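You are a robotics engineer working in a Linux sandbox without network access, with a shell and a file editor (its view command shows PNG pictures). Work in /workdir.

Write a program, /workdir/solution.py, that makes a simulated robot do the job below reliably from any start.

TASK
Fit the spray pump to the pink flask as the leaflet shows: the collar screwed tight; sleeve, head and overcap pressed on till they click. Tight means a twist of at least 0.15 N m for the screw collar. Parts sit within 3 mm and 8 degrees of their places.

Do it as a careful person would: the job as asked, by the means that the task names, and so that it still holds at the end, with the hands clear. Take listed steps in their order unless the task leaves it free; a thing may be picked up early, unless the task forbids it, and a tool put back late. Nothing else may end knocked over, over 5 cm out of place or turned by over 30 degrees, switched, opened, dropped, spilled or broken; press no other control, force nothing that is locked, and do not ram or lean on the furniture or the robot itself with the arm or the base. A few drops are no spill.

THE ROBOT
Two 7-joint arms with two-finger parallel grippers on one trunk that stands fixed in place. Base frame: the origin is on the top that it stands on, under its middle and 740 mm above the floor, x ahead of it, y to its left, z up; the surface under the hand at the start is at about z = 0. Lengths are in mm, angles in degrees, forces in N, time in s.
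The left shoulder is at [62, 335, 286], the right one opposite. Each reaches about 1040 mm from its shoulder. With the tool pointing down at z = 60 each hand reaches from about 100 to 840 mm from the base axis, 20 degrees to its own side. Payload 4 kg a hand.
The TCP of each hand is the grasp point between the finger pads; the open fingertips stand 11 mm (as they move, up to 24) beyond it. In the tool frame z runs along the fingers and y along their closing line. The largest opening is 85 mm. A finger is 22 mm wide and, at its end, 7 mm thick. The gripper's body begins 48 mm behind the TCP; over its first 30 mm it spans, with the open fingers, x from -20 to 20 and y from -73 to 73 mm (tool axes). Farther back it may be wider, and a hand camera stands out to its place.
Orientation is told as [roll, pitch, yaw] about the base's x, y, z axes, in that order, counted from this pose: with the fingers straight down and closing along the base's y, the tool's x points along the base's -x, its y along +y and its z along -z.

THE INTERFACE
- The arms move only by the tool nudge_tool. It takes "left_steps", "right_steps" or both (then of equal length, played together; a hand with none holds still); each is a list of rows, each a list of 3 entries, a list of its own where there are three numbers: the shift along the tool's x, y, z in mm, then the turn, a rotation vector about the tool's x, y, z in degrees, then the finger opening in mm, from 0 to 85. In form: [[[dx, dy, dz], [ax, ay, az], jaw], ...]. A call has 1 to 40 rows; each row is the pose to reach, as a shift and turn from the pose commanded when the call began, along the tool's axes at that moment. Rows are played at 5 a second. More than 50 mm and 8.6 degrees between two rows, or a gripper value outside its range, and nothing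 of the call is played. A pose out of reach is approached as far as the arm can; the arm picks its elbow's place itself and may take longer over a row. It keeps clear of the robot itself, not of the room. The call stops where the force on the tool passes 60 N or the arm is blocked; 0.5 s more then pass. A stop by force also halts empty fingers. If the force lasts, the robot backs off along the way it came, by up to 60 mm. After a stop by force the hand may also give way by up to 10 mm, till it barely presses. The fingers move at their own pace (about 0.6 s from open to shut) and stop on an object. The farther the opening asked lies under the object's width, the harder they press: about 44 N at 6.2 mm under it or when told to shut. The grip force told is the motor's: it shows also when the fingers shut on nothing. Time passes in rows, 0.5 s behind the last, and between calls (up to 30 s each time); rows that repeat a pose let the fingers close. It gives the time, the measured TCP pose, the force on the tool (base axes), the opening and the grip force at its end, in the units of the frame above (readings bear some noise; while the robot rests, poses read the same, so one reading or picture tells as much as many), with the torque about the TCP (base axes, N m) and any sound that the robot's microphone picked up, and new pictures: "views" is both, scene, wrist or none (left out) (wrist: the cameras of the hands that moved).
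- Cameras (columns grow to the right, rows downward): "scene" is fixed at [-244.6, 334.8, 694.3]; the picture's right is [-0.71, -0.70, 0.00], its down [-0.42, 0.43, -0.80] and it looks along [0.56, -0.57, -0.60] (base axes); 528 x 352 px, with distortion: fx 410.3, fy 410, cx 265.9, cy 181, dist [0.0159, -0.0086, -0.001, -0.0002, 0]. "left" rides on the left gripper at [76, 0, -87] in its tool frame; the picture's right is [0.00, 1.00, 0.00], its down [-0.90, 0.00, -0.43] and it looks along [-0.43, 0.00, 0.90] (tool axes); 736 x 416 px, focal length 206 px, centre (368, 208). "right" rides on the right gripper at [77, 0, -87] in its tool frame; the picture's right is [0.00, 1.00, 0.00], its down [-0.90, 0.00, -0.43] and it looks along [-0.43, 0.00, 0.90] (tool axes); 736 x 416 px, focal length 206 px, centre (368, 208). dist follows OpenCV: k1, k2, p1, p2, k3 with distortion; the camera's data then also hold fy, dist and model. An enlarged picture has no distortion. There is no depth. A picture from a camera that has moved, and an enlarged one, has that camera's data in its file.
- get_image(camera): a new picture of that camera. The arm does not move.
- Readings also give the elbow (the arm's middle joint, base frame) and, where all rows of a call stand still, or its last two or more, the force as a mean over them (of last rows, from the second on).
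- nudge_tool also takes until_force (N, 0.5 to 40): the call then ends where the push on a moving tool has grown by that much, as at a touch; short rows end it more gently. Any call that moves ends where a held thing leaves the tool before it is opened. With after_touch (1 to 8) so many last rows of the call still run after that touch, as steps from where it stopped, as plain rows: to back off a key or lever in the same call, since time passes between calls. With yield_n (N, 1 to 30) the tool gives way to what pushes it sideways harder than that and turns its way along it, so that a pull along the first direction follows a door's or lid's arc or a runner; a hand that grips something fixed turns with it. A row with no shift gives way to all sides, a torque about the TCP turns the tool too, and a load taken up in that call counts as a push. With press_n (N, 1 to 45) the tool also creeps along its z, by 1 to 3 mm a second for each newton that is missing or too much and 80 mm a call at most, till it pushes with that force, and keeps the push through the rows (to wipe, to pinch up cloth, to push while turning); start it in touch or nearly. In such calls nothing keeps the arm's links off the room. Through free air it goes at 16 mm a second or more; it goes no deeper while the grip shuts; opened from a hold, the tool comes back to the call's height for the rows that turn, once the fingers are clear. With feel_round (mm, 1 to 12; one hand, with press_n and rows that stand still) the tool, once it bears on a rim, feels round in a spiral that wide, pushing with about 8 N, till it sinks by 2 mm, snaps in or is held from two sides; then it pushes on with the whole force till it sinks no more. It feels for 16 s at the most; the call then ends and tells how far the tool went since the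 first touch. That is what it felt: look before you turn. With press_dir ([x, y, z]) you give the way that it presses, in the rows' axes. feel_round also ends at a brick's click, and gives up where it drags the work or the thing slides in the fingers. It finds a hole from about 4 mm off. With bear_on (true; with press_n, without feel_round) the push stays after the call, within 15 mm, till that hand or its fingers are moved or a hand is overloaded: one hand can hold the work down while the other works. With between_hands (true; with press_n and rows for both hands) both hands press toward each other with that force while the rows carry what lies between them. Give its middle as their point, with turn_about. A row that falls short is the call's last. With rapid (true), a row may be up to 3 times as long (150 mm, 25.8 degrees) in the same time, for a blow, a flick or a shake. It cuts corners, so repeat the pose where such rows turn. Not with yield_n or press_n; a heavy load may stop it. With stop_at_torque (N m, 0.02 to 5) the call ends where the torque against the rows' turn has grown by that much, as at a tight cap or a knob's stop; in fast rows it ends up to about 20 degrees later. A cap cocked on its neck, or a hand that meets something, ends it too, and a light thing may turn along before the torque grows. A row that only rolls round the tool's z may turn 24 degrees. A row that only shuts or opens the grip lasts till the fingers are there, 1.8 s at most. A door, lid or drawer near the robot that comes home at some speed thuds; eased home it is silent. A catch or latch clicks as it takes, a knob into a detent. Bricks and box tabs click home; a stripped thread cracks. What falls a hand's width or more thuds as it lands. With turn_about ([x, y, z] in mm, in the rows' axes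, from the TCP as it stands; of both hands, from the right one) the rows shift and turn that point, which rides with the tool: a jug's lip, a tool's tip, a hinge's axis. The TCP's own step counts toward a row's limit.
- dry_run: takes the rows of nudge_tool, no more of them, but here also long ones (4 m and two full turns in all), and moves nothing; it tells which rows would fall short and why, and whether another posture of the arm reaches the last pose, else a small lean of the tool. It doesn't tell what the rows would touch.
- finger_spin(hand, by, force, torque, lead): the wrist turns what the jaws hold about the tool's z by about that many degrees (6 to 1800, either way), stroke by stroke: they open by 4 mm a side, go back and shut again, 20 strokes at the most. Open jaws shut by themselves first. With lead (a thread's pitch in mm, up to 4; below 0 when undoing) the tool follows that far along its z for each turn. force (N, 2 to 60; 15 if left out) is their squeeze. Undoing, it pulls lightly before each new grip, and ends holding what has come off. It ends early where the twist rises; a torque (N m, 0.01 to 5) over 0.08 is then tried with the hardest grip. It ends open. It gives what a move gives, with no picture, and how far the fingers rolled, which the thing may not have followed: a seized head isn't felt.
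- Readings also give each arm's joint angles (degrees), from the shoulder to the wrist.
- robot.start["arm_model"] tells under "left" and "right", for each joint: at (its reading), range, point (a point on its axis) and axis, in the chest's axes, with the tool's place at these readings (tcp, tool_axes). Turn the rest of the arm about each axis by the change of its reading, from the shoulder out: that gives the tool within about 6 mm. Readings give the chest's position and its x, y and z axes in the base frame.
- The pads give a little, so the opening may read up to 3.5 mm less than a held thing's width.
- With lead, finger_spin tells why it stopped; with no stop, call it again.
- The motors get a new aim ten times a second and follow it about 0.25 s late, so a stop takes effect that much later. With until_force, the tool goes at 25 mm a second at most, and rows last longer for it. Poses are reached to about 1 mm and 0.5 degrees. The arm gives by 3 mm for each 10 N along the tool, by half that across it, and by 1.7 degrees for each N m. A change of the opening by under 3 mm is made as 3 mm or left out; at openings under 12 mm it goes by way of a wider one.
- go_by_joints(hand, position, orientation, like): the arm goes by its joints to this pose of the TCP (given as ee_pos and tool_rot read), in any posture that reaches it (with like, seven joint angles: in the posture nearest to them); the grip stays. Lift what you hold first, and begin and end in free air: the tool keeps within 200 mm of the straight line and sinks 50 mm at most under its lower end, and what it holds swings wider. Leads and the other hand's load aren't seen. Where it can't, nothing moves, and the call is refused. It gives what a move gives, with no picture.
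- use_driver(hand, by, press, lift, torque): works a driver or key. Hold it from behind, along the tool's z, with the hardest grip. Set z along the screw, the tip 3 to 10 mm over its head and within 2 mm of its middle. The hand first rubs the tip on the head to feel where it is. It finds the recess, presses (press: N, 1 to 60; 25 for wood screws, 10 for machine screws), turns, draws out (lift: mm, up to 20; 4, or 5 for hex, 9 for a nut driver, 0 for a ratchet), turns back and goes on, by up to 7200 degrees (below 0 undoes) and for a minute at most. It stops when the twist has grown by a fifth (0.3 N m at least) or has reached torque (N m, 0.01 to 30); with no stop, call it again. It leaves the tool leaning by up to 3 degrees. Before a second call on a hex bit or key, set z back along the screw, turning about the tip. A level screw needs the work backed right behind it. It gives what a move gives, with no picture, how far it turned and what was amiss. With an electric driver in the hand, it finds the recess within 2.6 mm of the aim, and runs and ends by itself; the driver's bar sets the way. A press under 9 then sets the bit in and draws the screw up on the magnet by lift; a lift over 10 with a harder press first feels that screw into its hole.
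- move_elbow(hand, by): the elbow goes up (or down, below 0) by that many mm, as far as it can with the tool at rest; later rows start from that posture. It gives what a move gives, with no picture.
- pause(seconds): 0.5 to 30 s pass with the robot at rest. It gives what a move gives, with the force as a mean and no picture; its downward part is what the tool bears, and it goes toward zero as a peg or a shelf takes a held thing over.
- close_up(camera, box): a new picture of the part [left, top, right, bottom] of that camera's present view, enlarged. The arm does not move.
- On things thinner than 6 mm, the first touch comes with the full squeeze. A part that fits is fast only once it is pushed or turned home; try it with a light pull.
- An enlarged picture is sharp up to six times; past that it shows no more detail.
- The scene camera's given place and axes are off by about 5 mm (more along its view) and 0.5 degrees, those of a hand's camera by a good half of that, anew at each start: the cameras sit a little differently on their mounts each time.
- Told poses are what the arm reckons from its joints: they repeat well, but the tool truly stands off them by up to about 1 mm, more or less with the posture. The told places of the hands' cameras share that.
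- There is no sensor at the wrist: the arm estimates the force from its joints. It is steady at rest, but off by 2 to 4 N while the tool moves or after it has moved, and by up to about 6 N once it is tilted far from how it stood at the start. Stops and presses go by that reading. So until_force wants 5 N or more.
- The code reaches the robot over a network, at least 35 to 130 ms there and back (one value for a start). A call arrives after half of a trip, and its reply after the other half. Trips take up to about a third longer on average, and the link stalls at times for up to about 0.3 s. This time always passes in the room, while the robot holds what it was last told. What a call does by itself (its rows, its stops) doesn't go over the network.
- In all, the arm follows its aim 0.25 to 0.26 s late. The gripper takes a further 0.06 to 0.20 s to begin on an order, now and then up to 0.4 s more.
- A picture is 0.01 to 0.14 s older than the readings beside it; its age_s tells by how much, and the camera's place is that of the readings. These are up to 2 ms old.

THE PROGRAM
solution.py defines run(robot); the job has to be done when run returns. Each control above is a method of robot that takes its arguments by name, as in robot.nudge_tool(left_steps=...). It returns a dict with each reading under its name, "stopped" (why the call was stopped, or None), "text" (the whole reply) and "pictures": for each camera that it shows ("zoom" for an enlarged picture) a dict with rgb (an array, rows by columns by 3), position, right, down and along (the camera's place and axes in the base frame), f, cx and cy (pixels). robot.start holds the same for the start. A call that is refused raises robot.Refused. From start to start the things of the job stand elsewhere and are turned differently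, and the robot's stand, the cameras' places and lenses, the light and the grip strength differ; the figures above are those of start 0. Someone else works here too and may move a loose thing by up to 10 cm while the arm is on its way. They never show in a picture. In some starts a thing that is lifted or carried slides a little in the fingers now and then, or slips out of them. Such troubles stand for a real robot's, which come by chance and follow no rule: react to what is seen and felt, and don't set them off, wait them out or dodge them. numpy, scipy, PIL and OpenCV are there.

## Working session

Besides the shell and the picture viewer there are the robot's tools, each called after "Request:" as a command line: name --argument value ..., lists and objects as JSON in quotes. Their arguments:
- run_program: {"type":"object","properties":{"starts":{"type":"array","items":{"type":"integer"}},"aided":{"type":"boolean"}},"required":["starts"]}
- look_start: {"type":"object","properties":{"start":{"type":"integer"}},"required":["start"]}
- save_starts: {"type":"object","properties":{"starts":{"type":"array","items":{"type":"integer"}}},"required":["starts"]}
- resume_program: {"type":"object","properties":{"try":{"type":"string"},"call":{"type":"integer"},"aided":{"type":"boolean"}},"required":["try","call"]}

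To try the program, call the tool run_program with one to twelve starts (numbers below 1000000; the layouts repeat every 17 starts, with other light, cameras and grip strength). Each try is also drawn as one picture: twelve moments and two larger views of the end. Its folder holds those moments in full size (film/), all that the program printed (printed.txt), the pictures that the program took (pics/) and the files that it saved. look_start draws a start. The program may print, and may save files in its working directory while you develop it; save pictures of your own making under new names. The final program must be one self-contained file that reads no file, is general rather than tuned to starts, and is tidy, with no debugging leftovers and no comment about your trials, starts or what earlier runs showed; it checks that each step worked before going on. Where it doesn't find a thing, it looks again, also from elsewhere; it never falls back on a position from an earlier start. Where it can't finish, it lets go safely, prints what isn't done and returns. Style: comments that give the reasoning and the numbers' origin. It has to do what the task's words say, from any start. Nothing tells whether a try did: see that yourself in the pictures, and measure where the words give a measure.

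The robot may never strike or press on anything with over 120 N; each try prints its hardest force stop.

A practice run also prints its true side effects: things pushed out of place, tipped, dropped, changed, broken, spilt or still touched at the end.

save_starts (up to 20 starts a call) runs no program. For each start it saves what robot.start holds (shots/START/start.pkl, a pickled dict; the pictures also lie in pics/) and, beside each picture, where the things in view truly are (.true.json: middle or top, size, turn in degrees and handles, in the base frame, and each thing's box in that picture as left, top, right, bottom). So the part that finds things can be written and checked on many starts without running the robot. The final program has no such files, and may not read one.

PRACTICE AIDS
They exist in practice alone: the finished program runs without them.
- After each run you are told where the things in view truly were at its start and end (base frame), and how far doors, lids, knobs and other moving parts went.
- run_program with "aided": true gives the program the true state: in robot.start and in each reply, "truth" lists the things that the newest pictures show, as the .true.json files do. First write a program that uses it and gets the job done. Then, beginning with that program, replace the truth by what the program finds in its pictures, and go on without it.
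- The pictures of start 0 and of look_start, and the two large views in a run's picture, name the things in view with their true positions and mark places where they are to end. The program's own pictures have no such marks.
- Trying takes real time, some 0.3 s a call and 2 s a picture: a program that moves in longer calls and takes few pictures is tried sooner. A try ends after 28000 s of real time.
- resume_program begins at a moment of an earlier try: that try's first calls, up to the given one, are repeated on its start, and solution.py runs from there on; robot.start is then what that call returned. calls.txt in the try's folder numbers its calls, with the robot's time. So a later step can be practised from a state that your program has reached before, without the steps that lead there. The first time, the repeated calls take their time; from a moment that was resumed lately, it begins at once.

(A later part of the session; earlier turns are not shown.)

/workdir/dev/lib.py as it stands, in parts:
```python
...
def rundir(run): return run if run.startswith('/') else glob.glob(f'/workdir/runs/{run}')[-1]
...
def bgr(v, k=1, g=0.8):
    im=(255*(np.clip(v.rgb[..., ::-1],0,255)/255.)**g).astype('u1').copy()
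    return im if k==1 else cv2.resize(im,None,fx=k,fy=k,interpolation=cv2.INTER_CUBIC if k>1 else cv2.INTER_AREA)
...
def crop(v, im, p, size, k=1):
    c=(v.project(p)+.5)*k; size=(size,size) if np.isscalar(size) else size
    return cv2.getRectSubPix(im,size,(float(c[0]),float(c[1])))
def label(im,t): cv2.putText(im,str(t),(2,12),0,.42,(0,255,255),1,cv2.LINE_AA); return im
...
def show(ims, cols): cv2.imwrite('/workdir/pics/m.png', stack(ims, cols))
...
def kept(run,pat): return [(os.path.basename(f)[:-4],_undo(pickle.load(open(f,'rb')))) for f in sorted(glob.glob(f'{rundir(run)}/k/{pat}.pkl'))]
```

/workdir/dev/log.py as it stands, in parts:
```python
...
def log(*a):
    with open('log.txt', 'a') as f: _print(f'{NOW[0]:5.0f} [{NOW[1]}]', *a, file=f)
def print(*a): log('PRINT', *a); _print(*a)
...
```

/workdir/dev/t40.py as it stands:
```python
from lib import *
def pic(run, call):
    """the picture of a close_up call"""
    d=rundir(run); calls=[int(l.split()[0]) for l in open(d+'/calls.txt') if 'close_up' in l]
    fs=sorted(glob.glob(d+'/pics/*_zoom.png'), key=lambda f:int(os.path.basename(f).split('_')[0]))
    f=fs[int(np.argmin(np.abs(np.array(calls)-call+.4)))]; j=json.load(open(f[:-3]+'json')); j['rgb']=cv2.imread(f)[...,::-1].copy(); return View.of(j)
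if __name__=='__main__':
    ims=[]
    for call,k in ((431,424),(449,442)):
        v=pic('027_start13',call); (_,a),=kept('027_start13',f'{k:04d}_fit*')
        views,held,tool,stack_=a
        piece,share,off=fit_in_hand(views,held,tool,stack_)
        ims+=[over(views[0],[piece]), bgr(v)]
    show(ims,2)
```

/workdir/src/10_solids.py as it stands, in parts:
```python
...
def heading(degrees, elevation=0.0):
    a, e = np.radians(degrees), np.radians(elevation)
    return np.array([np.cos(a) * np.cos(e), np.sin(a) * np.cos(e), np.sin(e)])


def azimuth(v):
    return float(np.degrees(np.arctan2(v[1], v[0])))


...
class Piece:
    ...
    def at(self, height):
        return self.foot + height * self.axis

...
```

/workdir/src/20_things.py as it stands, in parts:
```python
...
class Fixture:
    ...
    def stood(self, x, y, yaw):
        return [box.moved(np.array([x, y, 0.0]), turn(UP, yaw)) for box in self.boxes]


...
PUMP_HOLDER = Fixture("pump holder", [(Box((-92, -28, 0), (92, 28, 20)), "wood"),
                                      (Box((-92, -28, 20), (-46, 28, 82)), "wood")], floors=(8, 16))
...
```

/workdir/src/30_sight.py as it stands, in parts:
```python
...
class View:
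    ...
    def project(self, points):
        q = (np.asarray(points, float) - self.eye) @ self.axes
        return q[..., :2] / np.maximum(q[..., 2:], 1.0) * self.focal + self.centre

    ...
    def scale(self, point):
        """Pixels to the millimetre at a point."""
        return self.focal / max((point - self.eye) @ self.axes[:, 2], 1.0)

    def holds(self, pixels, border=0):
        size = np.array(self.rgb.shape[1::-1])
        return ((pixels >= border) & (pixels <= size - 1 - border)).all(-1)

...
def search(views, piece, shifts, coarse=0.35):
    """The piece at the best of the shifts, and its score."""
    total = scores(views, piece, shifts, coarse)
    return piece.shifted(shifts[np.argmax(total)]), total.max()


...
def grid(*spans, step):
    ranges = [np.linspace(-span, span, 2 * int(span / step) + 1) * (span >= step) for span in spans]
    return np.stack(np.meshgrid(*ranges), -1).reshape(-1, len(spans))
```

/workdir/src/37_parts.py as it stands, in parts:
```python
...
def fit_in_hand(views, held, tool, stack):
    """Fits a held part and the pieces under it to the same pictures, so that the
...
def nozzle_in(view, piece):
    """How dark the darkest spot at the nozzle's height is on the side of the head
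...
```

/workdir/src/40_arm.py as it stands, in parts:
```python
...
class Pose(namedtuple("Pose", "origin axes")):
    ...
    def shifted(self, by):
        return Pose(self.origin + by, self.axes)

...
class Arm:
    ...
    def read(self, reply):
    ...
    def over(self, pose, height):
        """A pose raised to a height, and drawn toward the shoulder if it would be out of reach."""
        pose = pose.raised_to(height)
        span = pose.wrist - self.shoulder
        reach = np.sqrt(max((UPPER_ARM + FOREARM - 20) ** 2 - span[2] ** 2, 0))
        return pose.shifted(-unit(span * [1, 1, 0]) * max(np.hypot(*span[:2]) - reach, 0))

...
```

```bash
cd /workdir && cat > dev/sum.py <<'EOF'
import re,glob,sys
for f in sorted(glob.glob(f'/workdir/runs/{sys.argv[1]}/log.txt')):
    t=open(f).read(); cur=[]; 
    n=lambda p: len(re.findall(p,t))
    noz=re.findall(r'nozzle <.*> (\S+) -> (\S+)',t); bore=re.findall(r'bore .* (\S+)\n',t)
    ins=re.findall(r'inspect (sleeve|head|overcap|collar) -> <\[ *\S+ +\S+ +([\d.]+) *\] ax\[ *(\S+) +(\S+)',t); last={k:(float(z),round(57.3*(float(a)**2+float(b)**2)**.5)) for k,z,a,b in ins}
    print(f.split('/')[-2][4:], 'snap',n('heard:[^|\n]*snap'),'thud',n('thud'),'crack',n('crack'),'tq',n('torque asked'),'align',n('] align'),'press',n('] press'),'survey',n('] survey'),'slip',n('slipped \w+ -> True'),
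      'noz',[round((float(b)-float(a)+180)%360-180) for a,b in noz if b[0] in '-0123456789'],'bore',[round(float(b),2) for b in bore],' '.join(f'{k[:2]}{v}' for k,v in last.items()), 'cpu',re.findall(r'END cpu (\d+)',t), 'CRASH'*n('CRASH'))
EOF
python3 dev/sum.py '028_*' 2>/dev/null; ls runs/028_start35 runs/028_start35/film; W=200 dev/L 028_start35 150 620 'dry_run|recognise|colour|fit_in|rehome|sharpen'
```

```text
start34 snap 3 thud 0 crack 0 tq 1 align 11 press 3 survey 1 slip 0 noz [-75, 5, 1] bore [0.58] co(94.17, 0) sl(94.8, 1) he(125.36, 4) ov(103.83, 1) cpu ['64'] 
start35 snap 3 thud 0 crack 0 tq 1 align 8 press 3 survey 1 slip 0 noz [110, 0] bore [0.53] co(94.67, 0) sl(94.23, 0) he(125.0, 2) ov(103.55, 1) cpu ['66'] 
start36 snap 3 thud 1 crack 0 tq 1 align 13 press 7 survey 1 slip 1 noz [41, -2] bore [0.58] co(94.4, 1) sl(94.45, 1) he(125.4, 1) ov(103.5, 1) cpu ['107'] 
start37 snap 3 thud 0 crack 0 tq 1 align 14 press 3 survey 1 slip 0 noz [-179, 0] bore [0.54] co(95.0, 2) sl(94.22, 1) he(124.37, 2) ov(103.12, 1) cpu ['94'] 
start38 snap 3 thud 0 crack 0 tq 1 align 8 press 3 survey 1 slip 0 noz [-51, 0] bore [0.49] co(94.59, 0) sl(94.56, 0) he(124.9, 1) ov(103.78, 0) cpu ['76'] 
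start39 snap 3 thud 0 crack 0 tq 1 align 8 press 3 survey 1 slip 0 noz [121, 0] bore [0.55] co(94.16, 0) sl(93.84, 0) he(124.13, 2) ov(103.68, 0) cpu ['64'] 
start40 snap 3 thud 0 crack 0 tq 1 align 8 press 4 survey 1 slip 0 noz [87, 2] bore [0.52] co(94.63, 0) sl(94.47, 0) he(124.23, 3) ov(103.77, 0) cpu ['54'] 
start41 snap 3 thud 0 crack 0 tq 1 align 8 press 6 survey 1 slip 0 noz [-42, 2] bore [0.53] co(94.17, 0) sl(94.34, 1) he(124.44, 1) ov(103.09, 0) cpu ['64'] 
start43 snap 3 thud 0 crack 0 tq 1 align 8 press 9 survey 2 slip 0 noz [-19, 0, 0] bore [0.55] co(95.1, 0) sl(95.15, 1) he(125.09, 1) ov(104.17, 0) cpu ['69'] 
start48 snap 3 thud 0 crack 0 tq 1 align 8 press 4 survey 1 slip 0 noz [106, 0] bore [0.5] co(94.09, 0) sl(94.22, 0) he(123.78, 4) ov(103.7, 0) cpu ['73'] 
start49 snap 3 thud 0 crack 0 tq 1 align 8 press 4 survey 1 slip 0 noz [-98, 0] bore [0.49] co(95.24, 0) sl(94.95, 1) he(123.32, 4) ov(103.36, 0) cpu ['51'] 
start50 snap 3 thud 0 crack 0 tq 1 align 8 press 4 survey 1 slip 0 noz [-38, 2] bore [0.51] co(94.87, 0) sl(94.4, 0) he(124.67, 5) ov(103.56, 1) cpu ['57'] 
runs/028_start35:
calls.txt
film
film.png
k
log.txt
pics
printed.txt
solution.py

runs/028_start35/film:
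00_0s.png
01_51s.png
02_97s.png
03_143s.png
04_203s.png
05_287s.png
06_358s.png
07_491s.png
08_678s.png
09_882s.png
10_1030s.png
11_1186s.png
 160 [102] take seal G(left held<[6.32 0 29.18] ax[-0.26 0 -0.97]> spin234 open32) -> None w22.0 ([328.7 251.8 66.6] t15.0 y-36) 
 164 [104] carry left [36] 15.50 -> ([251.68 -2.07 134.3 ] t15.0 y-60) 
 178 [113] align left seal [-0 0 1.] -> ([250.75 -2.02 134.38] t14.3 y-60) now([251 -2.1 149.9] t14.8 y-60) held<[5.13 -0.83 30.06] ax[-0.25 -0 -0.97]> 
 186 [119] slipped left -> False 
 187 [120] [251.2 -1.9 137.4] F[-0.7 1 3 ]
 188 [121] [251.4 -2 136.5] F[-1 2 5.9]
 189 [122] [251.3 -1.9 136.1] F[0.2 2.8 10.9]
 191 [123] [250.2 -2.7 134.1] F[-1.6 2.2 11.8]
 192 [124] [250.2 -2.7 134.1] F[-0.9 1.7 7.6]
 192 [124] insert left seal ([250.75 -2.02 134.38] t14.3 y-60) -> True at[250.2 -2.7 134.1] F[-0.9 1.7 7.6] 
 203 [132] inspect seal -> <[251.73 0.08 105.64] ax[-0.13 -0.12 0.98]> 
 220 [144] reach_down seal <[251.73 0.08 105.64] ax[-0.13 -0.12 0.98]> 12 14.90 -> left 
 221 [145] [251 -0.2 142.3] F[0.2 -0.8 1.9]
 222 [146] [251.1 -0.5 140.6] F[0.4 -0.1 1.9]
 223 [147] [251.2 0.1 139.4] F[0.9 1 5.2]
 224 [148] [251.4 -0.2 139.2] F[1.7 3.2 9.8]
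 225 [149] [251.3 -0.2 139.1] F[0.4 4.4 14.5]
 226 [150] [251.3 -0.5 138.2] F[-0.2 4.9 17.8]
 227 [151] [250.9 -0.8 135.6] F[-1.2 5.5 18.4]
 228 [152] [250.7 -1.1 134.4] F[-1.1 5.3 19.5]
 229 [153] [250.7 -0.9 134.4] F[0.3 3 8.2]
 231 [154] press seal <[251.73 0.08 105.64] ax[-0.13 -0.12 0.98]> -> None 
 238 [160] inspect seal -> <[250.59 -1 99.95] ax[0.02 0 1 ]> 
 238 [160] install seal -> None cpu6
 247 [166] examine pump body [260.06 320.48 92 ] -> <[262.16 316.63 8 ] ax[-0 -0 1.]> 
 277 [182] take pump body G(left held<[23.77 0 105.94] ax[-0.26 0 -0.97]> spin264 open31) -> None w20.2 ([265.9 316.2 227.8] t14.9 y-5) 
 281 [184] carry left [36] 98.00 -> ([251.98 -4.07 132.5 ] t14.9 y-60) 
 296 [195] align left pump body [0 0 1.] -> ([252.01 -5.6 132.86] t15.1 y-60) now([250.7 -3.8 230.8] t14.7 y-60) held<[23.55 0.14 106.3 ] ax[-0.26 -0.01 -0.97]> 
 315 [205] slipped left -> False 
 322 [208] insert left pump body ([252.01 -5.6 132.86] t15.1 y-60) -> True at[251.9 -5 134.9] F[-0.5 0.8 2.3] 
 332 [216] inspect pump body -> <[250.34 0.2 19.7 ] ax[0.01 -0.01 1 ]> 
 332 [216] install pump body -> None cpu6
 340 [222] examine spring [156.96 72.32 4 ] -> <[157.65 70.89 18 ] ax[0 0 -1.]> 
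 374 [240] take spring G(right held<[0 0 33.26] ax[0 0 -1.]> spin348 open16) -> None w6.5 ([158.4 72 70.3] t0.3 y78) 
 377 [242] carry right [108] 19.50 -> ([250.63 -0.44 137.8 ] t0.2 y60) 
 388 [251] align right spring [0 0 1.] -> ([250.86 -0.38 137.94] t0.5 y60) now([250.3 -0.4 157.1] t0.1 y60) held<[-1.34 -0.72 33.21] ax[0.01 -0 -1 ]> 
 400 [259] slipped right -> False 
 402 [260] insert right spring ([250.86 -0.38 137.94] t0.5 y60) -> True at[250.9 -0.8 138.4] F[0.1 0.8 -0.3] 
 408 [265] bore [34.26 35.68 58.86 140.08 168.85] 241.2080078125 0.528046421663443
 408 [265] install spring -> None cpu6
 420 [273] examine piston [211.35 192.99 23 ] -> <[209.62 188.23 16 ] ax[-0 -0 1.]> 
 452 [291] take piston G(right held<[0 0 38.17] ax[0 0 -1.]> spin342 open17) -> None w4.0 ([208.5 187.4 91.8] t0.4 y72) 
 455 [293] carry right [108] 19.60 -> ([249.33 -0.8 143.2 ] t0.3 y60) 
 466 [302] align right piston [0 0 1.] -> ([250.4 -0.79 143.2 ] t0.2 y60) now([249.5 -1 163.1] t0.4 y60) held<[-0.64 -0.44 38.61] ax[0 -0 -1.]> 
 477 [310] slipped right -> False 
 478 [311] [250 -0.9 150 ] F[0.5 0.2 -0.3]
 479 [312] [250.1 -0.6 148.3] F[0.5 0.8 1.3]
 480 [313] [250.4 -0.4 146.3] F[2.5 0.3 2.6]
 481 [314] [250.2 -0.5 145.2] F[2.2 1.8 4.9]
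 482 [315] [250.3 -0.8 143.6] F[1.3 -0.2 7.5]
 483 [316] [250.4 -0.6 143.2] F[1.1 0.9 8.3]
 484 [317] [250.4 -0.7 143.2] F[1.5 1.5 4.7]
 484 [317] insert right piston ([250.4 -0.79 143.2 ] t0.2 y60) -> True at[250.4 -0.7 143.2] F[1.5 1.5 4.7] 
 495 [325] inspect piston -> <[250 -1.25 104.96] ax[-0 0 1.]> 
 495 [325] install piston -> None cpu4
 508 [333] examine collar [207.71 112.73 12 ] -> <[211.74 112.85 25 ] ax[0 -0 -1.]> 
 508 [333] pick NONE collar False 4
 508 [333] pick NONE collar False 1
 538 [349] take collar G(left held<[-5.99 0 10.87] ax[0.71 0 0.71]> spin84 open37) -> None w26.6 ([224.8 114.4 65.3] t45.0 y6) 
 543 [351] carry left [72] 45 -> ([356.12 -179.71 26.14] t45.0 y0) 
 552 [357] ! nudge_tool stopped in row 4 (left hand): the force on the tool changed by as much as was asked; the commanded pose now lies on the row's line, as far along as the tool got
 556 [359] set_down left collar [72] -> None 
 569 [367] examine collar [370.36 -179.54 15.86] -> <[359.03 -178.88 13.65] ax[1 0.01 0 ]> 
 594 [380] take collar G(right held<[-15 0 16.9] ax[1 0 -0.]> spin174 open37) -> None w27.4 ([373.6 -177.4 67.6] t6.0 y1) 
 597 [384] carry right [36] 42.00 RAISED Trouble('there is no way to carry the part')
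 597 [384] PRINT Trying again, as there is no way to carry the part.
 599 [385] carry right [36] 45 RAISED Trouble('there is no way to carry the part')
 599 [385] set_down right collar [36] RAISED Trouble('there is no way to carry the part')
 604 [387] carry right [72] 45 -> ([313.2 152.99 30.68] t0.0 y60) 
 615 [394] set_down right collar [72] -> None 
 620 [396] withdraw -> None 
```

View /workdir/runs/028_start35/film.png

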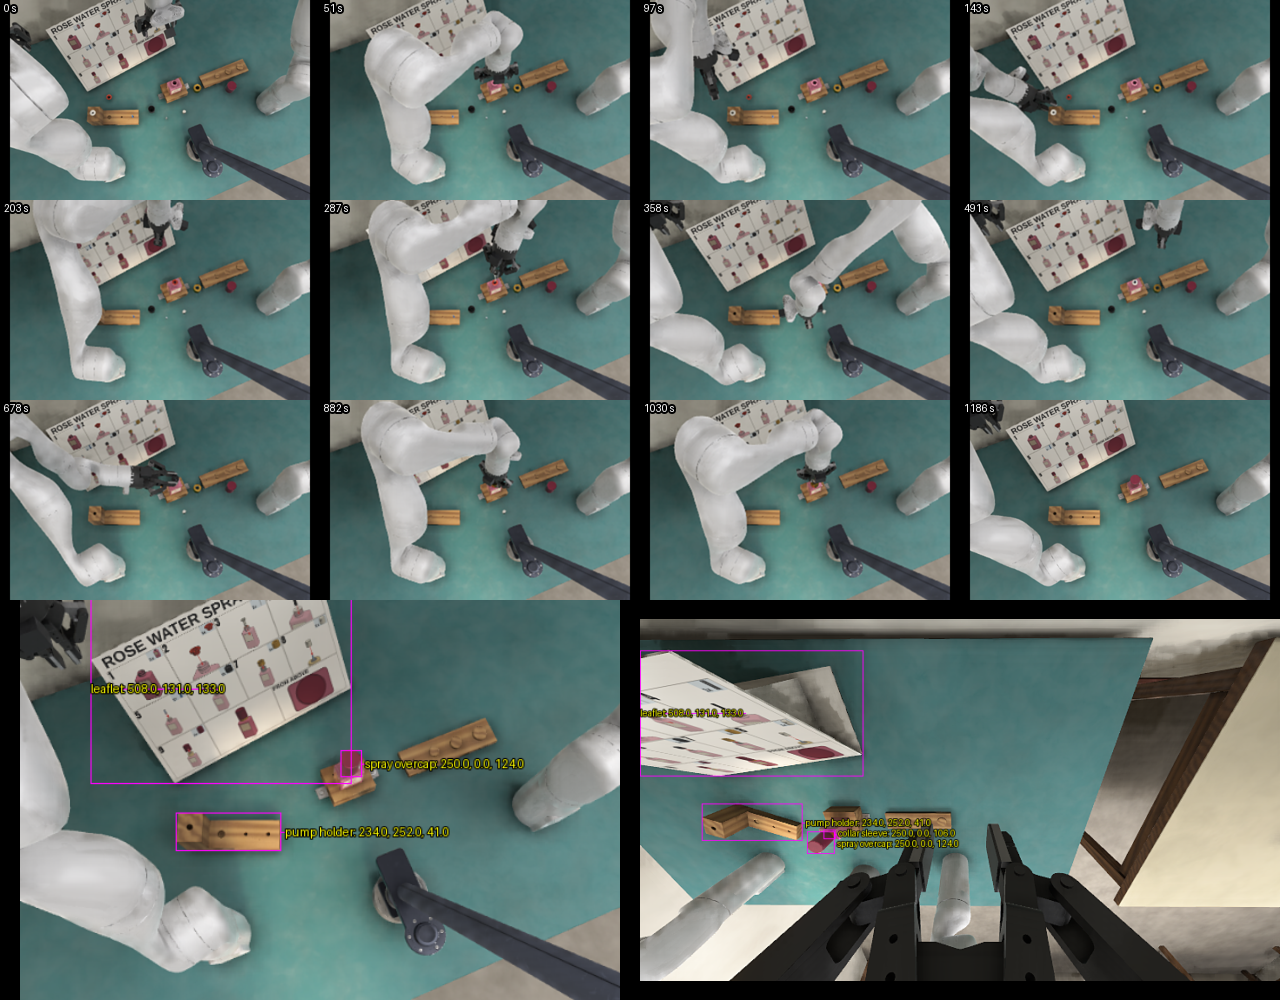

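```bash
cd /workdir && grep -E "survey|sharpen \w+ (seal|pump body|piston)|calibrate|recognise" runs/028_start35/log.txt | head -12 | sed -E 's/ +/ /g' | cut -c1-250; echo; W=210 dev/L 028_start37 230 560 'dry_run|recognise|colour|rehome|sharpen'
```

```text
 62 [34] calibrate left -> None [ 0.16 -1.05 0.99 -0.09 0.13 0.04] rim[250.61 0.39 108. ] 
 89 [54] calibrate right -> None [-0.74 -2.15 4.63 0.07 0.18 -0.11] rim[250.12 -0.53 108. ] 
 123 [82] survey [4] -> None flask[251.09 0.32 269.86] walls[247.07 0.41 270.12] leaflet[505.42 117.47 278.07] pump holder[237.22 257.58 248.72] closure holder[ 240.12 -220.24 269.94]
 140 [90] recognise -> [A(143 0.79 <[326.71 252.16 -0.07] ax[ 0. -0. 1.]>) A(56 0.45 <[326.72 252.19 9.39] ax[-0. 0. -1.]>)] 
 147 [94] sharpen left seal <[326.71 252.16 0. ] ax[ 0. -0. 1.]> -> <[326.75 252.27 0. ] ax[ 0. -0. 1.]> 
 208 [135] sharpen left seal <[251.73 0.08 105.64] ax[-0.13 -0.12 0.98]> -> <[251.64 0.44 105.64] ax[-0.13 -0.12 0.98]> 
 247 [166] recognise -> [A(123 0.76 <[262.16 316.63 7.94] ax[-0. -0. 1.]>) A(-7 0.18 <[260.58 317.71 100.11] ax[ 0. 0. -1.]>)] 
 255 [170] sharpen left pump body <[262.16 316.63 8. ] ax[-0. -0. 1.]> -> <[261.94 316.75 8. ] ax[-0. -0. 1.]> 
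 340 [222] recognise -> [A(42 0.68 <[157.65 70.89 17.39] ax[ 0. 0. -1.]>) A(42 0.68 <[157.64 70.89 -0.57] ax[-0. -0. 1.]>)] 
 420 [273] recognise -> [A(50 0.82 <[209.62 188.23 15.62] ax[-0. -0. 1.]>) A(11 0.41 <[207.45 187.06 44.4 ] ax[ 0. -0. -1.]>)] 
 432 [279] sharpen right piston <[209.62 188.23 16. ] ax[-0. -0. 1.]> -> <[209.12 187.32 16. ] ax[-0. -0. 1.]> 
 508 [333] recognise -> [A(163 0.75 <[211.74 112.85 24.57] ax[ 0. -0. -1.]>) A(107 0.57 <[211.74 112.88 4.53] ax[-0. 0. 1.]>)] 

 233 [169] examine pump body [357.57 374.85 92 ] -> <[360.4 375.33 8 ] ax[-0 0 1.]> 
 261 [185] take pump body G(left held<[0 0 108.36] ax[0 0 -1.]> spin276 open31) -> None w20.4 ([360.5 375 227.4] t0.3 y6) 
 264 [187] carry left [36] 98.00 -> ([350.04 50.06 132.4 ] t0.3 y-40) 
 274 [196] fit_in_hand -> [<[350.09 50.48 121.24] ax[0.02 0.01 1 ]> 0.70 [0.43 0.58 0.73]] 
 274 [196] align left pump body [-0 0 1.] -> ([349.84 48.88 133.19] t1.2 y-40) now([351.4 50.3 229.7] t0.1 y-40) held<[-1.12 0.51 108.46] ax[0.01 -0.02 -1 ]> 
 297 [210] slipped left -> False 
 302 [212] ! nudge_tool stopped in row 6 (left hand): the force on the tool changed by as much as was asked; the commanded pose now lies on the row's line, as far along as the tool got
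 302 [212] insert left pump body ([349.84 48.88 133.19] t1.2 y-40) -> False at[350.9 48.4 149.4] F[0.7 0.3 -1 ] 
 316 [222] fit_in_hand -> [<[345.65 53.03 124.4 ] ax[0.04 -0.02 1 ]> 0.71 [0.51 0.42 0.47]] 
 316 [222] align left pump body [-0 0 1.] -> ([349.64 48.63 131.67] t2.9 y-40) now([348.7 48.8 231.5] t1.1 y-40) held<[-5.24 0.76 107.09] ax[0.04 -0.02 -1 ]> 
 340 [236] slipped left -> False 
 344 [238] ! nudge_tool stopped in row 6 (left hand): the force on the tool changed by as much as was asked; the commanded pose now lies on the row's line, as far along as the tool got
 344 [238] insert left pump body ([349.64 48.63 131.67] t2.9 y-40) -> False at[350.2 49 148.7] F[0.9 1 -0.1] 
 358 [248] fit_in_hand -> [<[347.54 48.01 123.18] ax[0.02 0.02 1 ]> 0.67 [0.5 0.05 0.5 ]] 
 358 [248] align left pump body [-0 0 1.] -> ([349.03 48.49 131.5 ] t4.4 y-40) now([348.6 48.3 230.2] t3.1 y-40) held<[-5.67 3.7 106.81] ax[0.05 -0.05 -1 ]> 
 382 [262] slipped left -> False 
 386 [264] ! nudge_tool stopped in row 7 (left hand): the force on the tool changed by as much as was asked; the commanded pose now lies on the row's line, as far along as the tool got
 386 [264] insert left pump body ([349.03 48.49 131.5 ] t4.4 y-40) -> False at[349.8 48.8 147 ] F[0.9 0.6 -1.2] 
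 400 [274] fit_in_hand -> [<[342.8 52.59 124.49] ax[0.06 -0.03 1 ]> 0.41 [1.08 -0 0.11]] 
 400 [274] align left pump body [-0 0 1.] -> ([349.93 48.5 129.34] t7.8 y-40) now([348.2 48.1 229.5] t4.1 y-40) held<[-12.33 5.3 104.39] ax[0.12 -0.07 -0.99]> 
 413 [284] fit_in_hand -> [<[353.71 46.16 122.73] ax[-0.02 0.03 1 ]> 0.46 [1.07 -0.23 0.01]] 
 413 [284] align left pump body [-0 0 1.] -> ([349.88 47.97 128.74] t6.4 y-40) now([350.1 47.9 227.4] t7.8 y-40) held<[-8.35 6.32 104.23] ax[0.08 -0.08 -0.99]> 
 437 [298] slipped left -> False 
 441 [300] ! nudge_tool stopped in row 6 (left hand): the force on the tool changed by as much as was asked; the commanded pose now lies on the row's line, as far along as the tool got
 441 [300] insert left pump body ([349.88 47.97 128.74] t6.4 y-40) -> False at[349.7 48 145 ] F[0.4 0.7 0.5] 
 446 [301] PRINT Trying again, as the pump body does not go on.
 451 [304] carry left [72] 45 RAISED Trouble('there is no way to carry the part')
 451 [304] set_down left pump body [72] RAISED Trouble('there is no way to carry the part')
 454 [306] carry left [36] 45 -> ([408.92 166.67 104.73] t6.4 y-30) 
 467 [314] set_down left pump body [36] -> None 
 470 [316] withdraw -> None 
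 476 [322] examine pump body [409.04 167.8 56.75] -> <[396.1 178.29 3.64] ax[0.32 -0.95 -0.02]> cpu3
 476 [322] pick NONE pump body False 66
 518 [340] take pump body G(right held<[72.76 0 5.28] ax[-0.97 0 0.26]> spin0 open31) -> None w9.6 ([421.9 110.5 72.5] t13.7 y109) 
 525 [342] carry right [72] 45 -> ([490.28 -311.35 34.5 ] t14.9 y0) 
 537 [350] set_down right pump body [72] -> None 
 543 [356] examine pump body [500.51 -310.9 7.98] -> <[562.43 -317.27 10.57] ax[-1 0.07 0 ]> cpu3
```

```bash
cd /workdir && W=210 dev/L 028_start36 230 690 'dry_run|recognise|colour|rehome|sharpen|^ *[0-9]+ \[[0-9]+\] +\['; echo; grep -E "\] (press|inspect|install)" runs/028_start43/log.txt | sed -E 's/ +/ /g' | cut -c1-110
```

```text
 245 [177] take pump body G(left held<[23.77 0 105.94] ax[-0.26 0 -0.97]> spin258 open31) -> None w20.9 ([306.9 269.9 227.5] t15.3 y-12) 
 248 [179] carry left [36] 98.00 -> ([352.91 -53.18 132.7 ] t15.0 y-50) 
 261 [188] fit_in_hand -> [<[351.15 -49.81 121.77] ax[-0.01 -0.01 1 ]> 0.72 [-0.24 -0.96 -0.32]] 
 261 [188] align left pump body [0 0 1.] -> ([352.69 -53.9 132.72] t15.0 y-50) now([353.1 -53.8 230.8] t15.1 y-50) held<[24.25 -0.51 106.39] ax[-0.26 0.01 -0.97]> 
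 284 [202] slipped left -> False 
 289 [204] ! nudge_tool stopped in row 9 (left hand): the force on the tool changed by as much as was asked; the commanded pose now lies on the row's line, as far along as the tool got
 289 [204] insert left pump body ([352.69 -53.9 132.72] t15.0 y-50) -> False at[353.2 -53.6 147.1] F[-2.3 0 0.7] 
 308 [214] fit_in_hand -> [<[349.32 -52.58 126.61] ax[-0 0 1.]> 0.59 [-0.42 -1.23 -0.66]] 
 308 [214] align left pump body [0 0 1.] -> ([352.69 -52.97 128.11] t15.1 y-50) now([352.3 -53.8 231.4] t14.9 y-50) held<[24.2 0.8 102 ] ax[-0.26 0 -0.97]> 
 319 [224] fit_in_hand -> [<[350.21 -52.7 121.35] ax[-0 0.02 1 ]> 0.75 [-0.14 -1.21 0.02]] 
 319 [224] align left pump body [0 0 1.] -> ([352.82 -53.68 128.94] t15.8 y-50) now([352.9 -53 226.3] t14.8 y-50) held<[24.93 1.16 101.97] ax[-0.27 -0 -0.96]> 
 339 [235] slipped left -> False 
 343 [237] ! nudge_tool stopped in row 7 (left hand): the force on the tool changed by as much as was asked; the commanded pose now lies on the row's line, as far along as the tool got
 343 [237] insert left pump body ([352.82 -53.68 128.94] t15.8 y-50) -> False at[353.7 -55.1 145.1] F[-0.2 -0.1 0.5] 
 361 [247] fit_in_hand -> [<[347.19 -47.75 123.15] ax[0.03 -0.03 1 ]> 0.72 [-0.36 -1.06 -0.07]] 
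 361 [247] align left pump body [0 0 1.] -> ([352.42 -53.85 128.31] t14.1 y-50) now([352.7 -53.4 227.3] t16.3 y-50) held<[21.68 0.44 102.18] ax[-0.24 -0 -0.97]> 
 384 [261] slipped left -> False 
 389 [263] insert left pump body ([352.42 -53.85 128.31] t14.1 y-50) -> False at[353.2 -54.9 141.9] F[-1.3 2.7 13 ] 
 403 [273] fit_in_hand -> [<[348.87 -49.58 120.67] ax[0 -0.02 1 ]> 0.55 [-0 -1.02 0.17]] 
 403 [273] align left pump body [0 0 1.] -> ([352.46 -53.58 122.38] t13.3 y-50) now([351.6 -53.8 218.8] t14.2 y-50) held<[19.24 -0.28 96.36] ax[-0.23 0.01 -0.97]> 
 426 [287] slipped left -> True 
 426 [287] insert left pump body ([352.46 -53.58 122.38] t13.3 y-50) -> False at[352 -53 150.] F[-1.7 1.5 0.1] 
 431 [288] PRINT Trying again, as the pump body does not go on.
 436 [291] carry left [72] 45 RAISED Trouble('there is no way to carry the part')
 436 [291] set_down left pump body [72] RAISED Trouble('there is no way to carry the part')
 439 [293] carry left [36] 45 -> ([472.38 279.38 98.2 ] t13.3 y-10) 
 444 [296] ! nudge_tool stopped in row 3 (left hand): the force on the tool changed by as much as was asked; the commanded pose now lies on the row's line, as far along as the tool got
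 446 [297] ! nudge_tool heard: thud
 448 [298] set_down left pump body [36] -> None 
 450 [300] withdraw -> None 
 456 [306] examine pump body [469.37 279.61 60.59] -> <[447.46 286.91 7.48] ax[0.78 -0.62 -0.07]> cpu3
 456 [306] pick NONE pump body False 66
 469 [309] take pump body G(left held<[-69.35 0 22.82] ax[1 0 -0.]> spin180 open31) RAISED Trouble('the pump body has been moved')
 469 [309] PRINT Trying again, as the pump body has been moved.
 475 [313] withdraw -> None 
 481 [319] examine pump body [483.28 258.24 4.23] -> <[450.22 287.83 2.63] ax[0.73 -0.68 0.09]> cpu3
 514 [337] take pump body G(right held<[76.31 0 65.89] ax[-0.87 0 -0.5 ]> spin12 open31) -> None w20.5 ([518.4 220.1 74.7] t27.2 y144) 
 520 [343] carry right [36] 98.00 -> ([340.54 -33.35 122.52] t60.1 y120) 
 538 [353] fit_in_hand -> [<[350.85 -50.87 121.04] ax[-0.01 -0 1 ]> 0.79 [-0.07 -0.06 -0.74]] 
 538 [353] align right pump body [-0 -0 1.] -> ([340.05 -33.04 121.85] t60.2 y121) now([340.3 -34 219.6] t60.3 y120) held<[75.76 0.86 66.1 ] ax[-0.87 -0.01 -0.5 ]> 
 561 [367] slipped right -> False 
 566 [369] insert right pump body ([340.05 -33.04 121.85] t60.2 y121) -> True at[340.2 -33.1 130 ] F[0.3 -2.5 -0.6] 
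 576 [377] inspect pump body -> <[349.46 -51.82 20.28] ax[0.01 0.01 1 ]> 
 576 [377] install pump body -> None cpu29
 585 [385] examine spring [419.78 15.29 4 ] -> <[421.81 15.22 0 ] ax[0 -0 1.]> 
 613 [402] take spring G(right held<[0 0 33.26] ax[0 0 -1.]> spin312 open16) -> None w6.5 ([422.5 16.5 70.8] t0.2 y42) 
 616 [404] carry right [108] 19.50 -> ([350.27 -50.02 137.8 ] t0.2 y40) 
 626 [413] fit_in_hand -> [<[349.94 -49.34 124.92] ax[0 0.01 1 ]> 0.27 [0.08 -0.35 -0.01]] 
 626 [413] align right spring [0 -0 1.] -> ([349.87 -51.3 136.67] t0.1 y40) now([349.8 -50 157.1] t0.3 y40) held<[0.7 -0.47 32.18] ax[0 -0 -1.]> 
 638 [422] slipped right -> False 
 640 [423] insert right spring ([349.87 -51.3 136.67] t0.1 y40) -> True at[349.7 -51.2 137.2] F[-0.4 1.1 -1.4] 
 645 [428] bore [23.38 24.88 32.59 94.87 118.15] 195.01788330078125 0.5841392649903289
 645 [428] install spring -> None cpu6
 656 [436] examine piston [281.78 130.56 23 ] -> <[286.6 132.24 16 ] ax[0 -0 1.]> 
 684 [452] take piston G(right held<[0 0 38.17] ax[0 0 -1.]> spin336 open17) -> None w4.2 ([286.7 133.1 90.8] t0.4 y66) 
 687 [454] carry right [108] 19.60 -> ([349.61 -49.79 142.3 ] t0.4 y40) 

 186 [135] inspect seal -> <[349.85 -50.73 105.92] ax[0. 0.01 1. ]> 
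 210 [156] press seal <[349.85 -50.73 105.92] ax[0. 0.01 1. ]> -> None 
 215 [162] inspect seal -> <[350.16 -50.86 101.05] ax[0.01 0. 1. ]> 
 215 [162] install seal -> None cpu4
 301 [214] inspect pump body -> <[350.08 -50.65 21.19] ax[ 0. -0. 1.]> 
 301 [214] install pump body -> None cpu5
 373 [264] install spring -> None cpu6
 449 [320] inspect piston -> <[352.66 -51.55 107.07] ax[0. 0.01 1. ]> 
 469 [337] press piston <[352.66 -51.55 107.07] ax[0. 0.01 1. ]> -> None 
 474 [343] inspect piston -> <[351.45 -51.07 104.08] ax[0.02 0.03 1. ]> 
 474 [343] install piston -> None cpu5
 608 [444] inspect collar -> <[351.37 -49.71 102.76] ax[-0. -0. 1.]> 
 708 [466] inspect collar -> <[350.72 -50.05 95.1 ] ax[ 0. -0. 1.]> 
 708 [466] install collar -> None cpu15
 789 [521] inspect sleeve -> <[351.5 -49.41 96.48] ax[-0. -0. 1.]> 
 810 [539] press sleeve <[351.5 -49.41 96.48] ax[-0. -0. 1.]> -> None 
 815 [545] inspect sleeve -> <[350.96 -49.12 95.15] ax[-0. -0.01 1. ]> 
 815 [545] install sleeve -> None cpu6
 889 [599] inspect head -> <[350.26 -50.06 126.44] ax[-0. 0.03 1. ]> 
 911 [618] press head <[350.26 -50.06 126.44] ax[-0. 0.03 1. ]> -> None 
 917 [624] inspect head -> <[350.43 -49.96 126.33] ax[-0. -0.01 1. ]> 
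 922 [630] inspect head -> <[350.05 -49.99 126.39] ax[ 0.01 -0. 1. ]> 
 945 [650] press head <[350.05 -49.99 126.39] ax[ 0.01 -0. 1. ]> -> None 
 950 [656] inspect head -> <[350.48 -50.23 126.19] ax[-0.02 -0. 1. ]> 
 955 [662] inspect head -> <[350.72 -50.47 125.87] ax[-0.02 -0.01 1. ]> 
 978 [682] press head <[350.72 -50.47 125.87] ax[-0.02 -0.01 1. ]> -> None 
 983 [688] inspect head -> <[350.52 -50.16 125.83] ax[-0.02 0.02 1. ]> 
 988 [694] inspect head -> <[349.88 -50.12 125.86] ax[-0.01 0.01 1. ]> 
 1011 [713] press head <[349.88 -50.12 125.86] ax[-0.01 0.01 1. ]> -> None 
 1016 [719] inspect head -> <[350.23 -50.03 125.68] ax[-0.01 0.01 1. ]> 
 1054 [751] inspect head -> <[350.24 -50.45 125.85] ax[-0. -0.01 1. ]> 
 1062 [760] inspect head -> <[350.31 -50.17 125.91] ax[-0. -0.01 1. ]> 
 1082 [777] press head <[350.31 -50.17 125.91] ax[-0. -0.01 1. ]> -> None 
 1087 [783] inspect head -> <[349.92 -50.19 125.09] ax[ 0.01 -0. 1. ]> 
 1096 [792] install head -> None cpu13
 1167 [845] inspect overcap -> <[350.91 -49.38 105.26] ax[0. 0. 1.]> 
 1191 [866] press overcap <[350.91 -49.38 105.26] ax[0. 0. 1.]> -> None 
 1196 [872] inspect overcap -> <[351.03 -49.64 104.17] ax[0. 0. 1.]> 
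 1196 [872] install overcap -> None cpu6
```

```bash
cd /workdir/dev && grep -E "nozzle|label_side|survey" ../runs/028_start43/log.txt | sed -E 's/ +/ /g' | cut -c1-140; cat > t44.py <<'EOF'
from t40 import *
ims=[]
for r in (43,48,37,38,40,41,36):
    for n,(v,piece) in kept(f'028_start{r}','*nozzle_in')[-2 if r==43 else -1:]:
        p,_=search([v], piece, grid(3, 3, 0, step=0.1) @ v.axes.T, coarse=0.15)
        d,b=nozzle_in(v,piece); k=2
        im=over(v,[p],k=k)
        c=(v.project(p.at(10)+6.5*heading(b))+.5)*k; cv2.drawMarker(im,(int(c[0]),int(c[1])),(0,0,255),0,8)
        ims.append(label(crop(v,im,p.centre,(330,360),k),f'{r} b{b:.1f} eye{azimuth(v.eye-p.foot):.0f} s{v.scale(p.centre):.1f}'))
show(ims,4)
EOF
python3 t44.py
```

```text
 112 [79] survey [4] -> None flask[349.78 -49.61 270.36] walls[348.46 -54.67 270.09] leaflet[557.64 -15.95 276.43] pump holder[257.99 175.99
 534 [391] survey -> None flask[349.96 -49.12 270.4 ] walls[348.46 -54.67 270.09] leaflet[557.64 -15.95 276.43] pump holder[256.88 175.82 26
 1023 [725] label_side -> 180.40 
 1025 [728] nozzle_in -> [0.71 161.40] 
 1025 [728] nozzle <[350.23 -50.03 125.68] ax[-0.01 0.01 1. ]> 180.40 -> 161.40 
 1056 [754] nozzle_in -> [0.72 180.52] 
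 1056 [754] nozzle <[350.24 -50.45 125.85] ax[-0. -0.01 1. ]> 180.40 -> 180.52 
 1094 [789] label_side -> 180.40 
 1096 [792] nozzle_in -> [0.74 180.33] 
 1096 [792] nozzle <[349.92 -50.19 125.09] ax[ 0.01 -0. 1. ]> 180.40 -> 180.33 
```

View /workdir/pics/m.png

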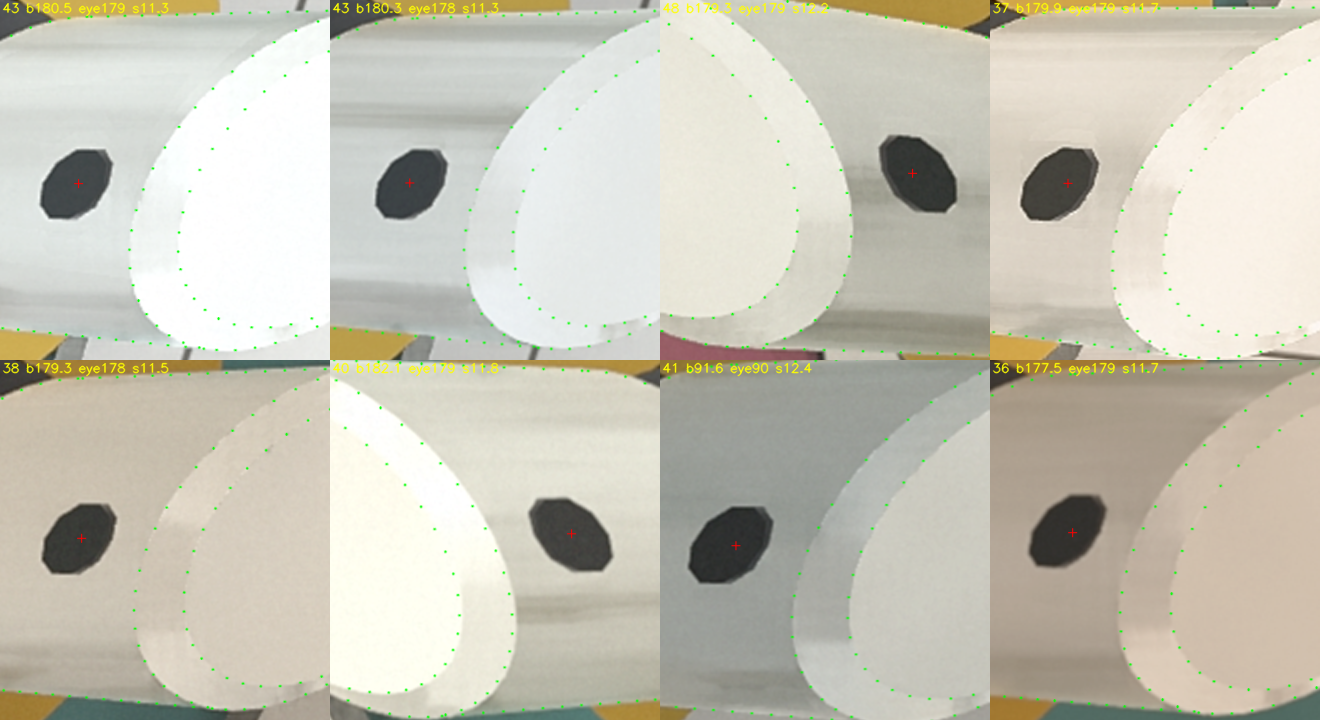

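```bash
cd /workdir/dev && cat > t45.py <<'EOF'
from t40 import *
ims=[]
for r,k,c in (('028_start37',196,210),('028_start36',188,202)):
    (_,(views,held,tool,st)),=kept(r,f'{k:04d}_fit*'); p,sh,off=fit_in_hand(views,held,tool,st)
    for v in views: ims.append(cv2.resize(over(v,[p]+[s.shifted(off) for s in st]),None,fx=.55,fy=.55,interpolation=cv2.INTER_AREA))
    ims.append(cv2.resize(bgr(pic(r,c)),None,fx=.55,fy=.55,interpolation=cv2.INTER_AREA))
    print([round(v.scale(p.centre),1) for v in views],[np.round(v.eye-p.centre) for v in views])
show(ims,4)
EOF
python3 t45.py
```

```text
[np.float64(5.7), np.float64(4.8), np.float64(4.8)] [array([ 59., -47., 137.]), array([  89., -149.,   83.]), array([150., -84.,  80.])]
[np.float64(4.5), np.float64(4.8), np.float64(4.8)] [array([ 65., -82., 117.]), array([   3., -173.,   80.]), array([-175.,    3.,   80.])]
```

View /workdir/pics/m.png

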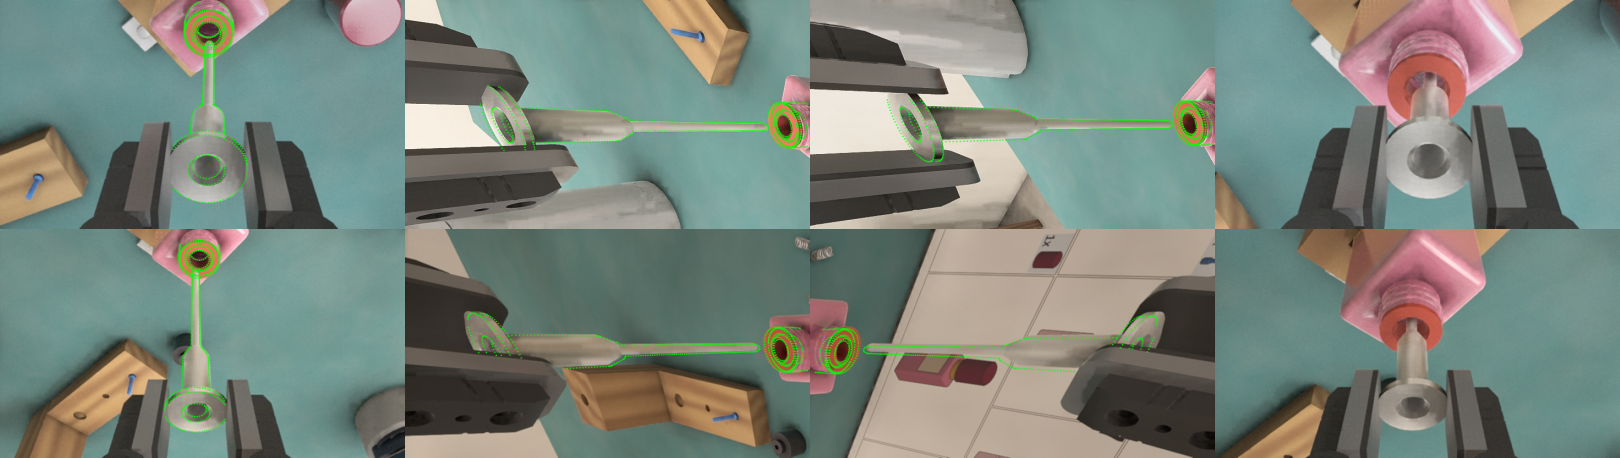

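```bash
cd /workdir && python3 - <<'EOF'
import cv2,glob,numpy as np
fs=sorted(glob.glob('runs/028_start35/film/*.png')); ims=[cv2.imread(f) for f in fs]; print(ims[0].shape)
H,W=ims[0].shape[:2]; k=W/310
t=ims[0][int(104*k):int(128*k),int(118*k):int(142*k)]
for f,i in zip(fs,ims):
    r=cv2.matchTemplate(cv2.resize(i[int(96*k):int(136*k),int(110*k):int(150*k)],None,fx=5,fy=5),cv2.resize(t,None,fx=5,fy=5),cv2.TM_CCOEFF_NORMED)
    _,m,_,p=cv2.minMaxLoc(r); print(f[-12:],round(m,2),np.array(p)/5)
EOF
W=150 dev/L 028_start35 120 162 'xxx'
```

```text
(400, 640, 3)
lm/00_0s.png 1.0 [16. 16.]
m/01_51s.png 0.98 [16.4 15.8]
m/02_97s.png 0.98 [16.2 15.8]
/03_143s.png 0.98 [18.2 16. ]
/04_203s.png 0.98 [18.2 16. ]
/05_287s.png 0.98 [18.2 16. ]
/06_358s.png 0.85 [16.2 16.2]
/07_491s.png 0.97 [18.2 16.4]
/08_678s.png 0.97 [18.2 16.4]
/09_882s.png 0.96 [18.2 16.4]
10_1030s.png 0.96 [18.2 16.4]
11_1186s.png 0.98 [18.4 16.4]
 123 [82] survey [4] -> None flask[251.09 0.32 269.86] walls[247.07 0.41 270.12] leaflet[505.42 117.47 278.07] pump holder[237.22 257.58 248.72] closu
 140 [90] recognise -> [A(143 0.79 <[326.71 252.16 -0.07] ax[0 -0 1.]>) A(56 0.45 <[326.72 252.19 9.39] ax[-0 0 -1.]>)] 
 140 [90] colour 0.77 support 0.79
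 140 [90] examine seal [327.6 253.1 6 ] -> <[326.71 252.16 0 ] ax[0 -0 1.]> 
 147 [94] sharpen left seal <[326.71 252.16 0 ] ax[0 -0 1.]> -> <[326.75 252.27 0 ] ax[0 -0 1.]> 
 160 [102] take seal G(left held<[6.32 0 29.18] ax[-0.26 0 -0.97]> spin234 open32) -> None w22.0 ([328.7 251.8 66.6] t15.0 y-36) 
```

```bash
cd /workdir && sed -n '78,95p' runs/028_start35/calls.txt | tr '\n' ';'; cd dev; cat > t46.py <<'EOF'
from t40 import *
r='028_start35'; ims=[]
calls=[int(l.split()[0]) for l in open(rundir(r)+'/calls.txt') if 'close_up' in l]
H=PUMP_HOLDER.stood(236,257,-111)
for c in calls:
    if 55<c<96:
        v=pic(r,c); print(c,v.eye.round(),v.axes[:,2])
        if v.holds(v.project(H[1].centre),-100): ims.append(label(cv2.resize(over(v,H),None,fx=.7,fy=.7,interpolation=cv2.INTER_AREA),c))
ims.append(cv2.resize(cv2.imread(rundir(r)+'/film/03_143s.png'),None,fx=.72,fy=.72))
show(ims,3)
EOF
python3 t46.py
```

```text
78 121.0 s nudge_tool;79 121.1 s close_up;80 121.4 s dry_run;81 123.4 s nudge_tool;82 123.5 s close_up;83 128.9 s dry_run;84 131.5 s nudge_tool;85 131.8 s dry_run;86 135.6 s nudge_tool;87 135.7 s close_up;88 136.0 s dry_run;89 140.4 s nudge_tool;90 140.5 s close_up;91 143.3 s nudge_tool;92 143.5 s dry_run;93 147.1 s nudge_tool;94 147.2 s close_up;95 148.9 s nudge_tool;59 [334. 229. 345.] [-0.31  0.61 -0.73]
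62 [341. 329. 400.] [-0.38  0.43 -0.82]
65 [341. 109. 400.] [ 0.21  0.37 -0.9 ]
68 [211.  19. 385.] [ 0.38  0.22 -0.9 ]
73 [212. -22. 388.] [-0.17 -0.73 -0.66]
76 [ 443. -110.  387.] [-0.21 -0.38 -0.9 ]
79 [ 444. -330.  386.] [-0.72 -0.22 -0.66]
82 [ 360. -331.  348.] [-0.72 -0.21 -0.66]
87 [272. 153. 169.] [ 0.17  0.73 -0.66]
90 [387. 354. 169.] [-0.61 -0.31 -0.72]
94 [416. 188. 137.] [-0.53  0.38 -0.76]
```

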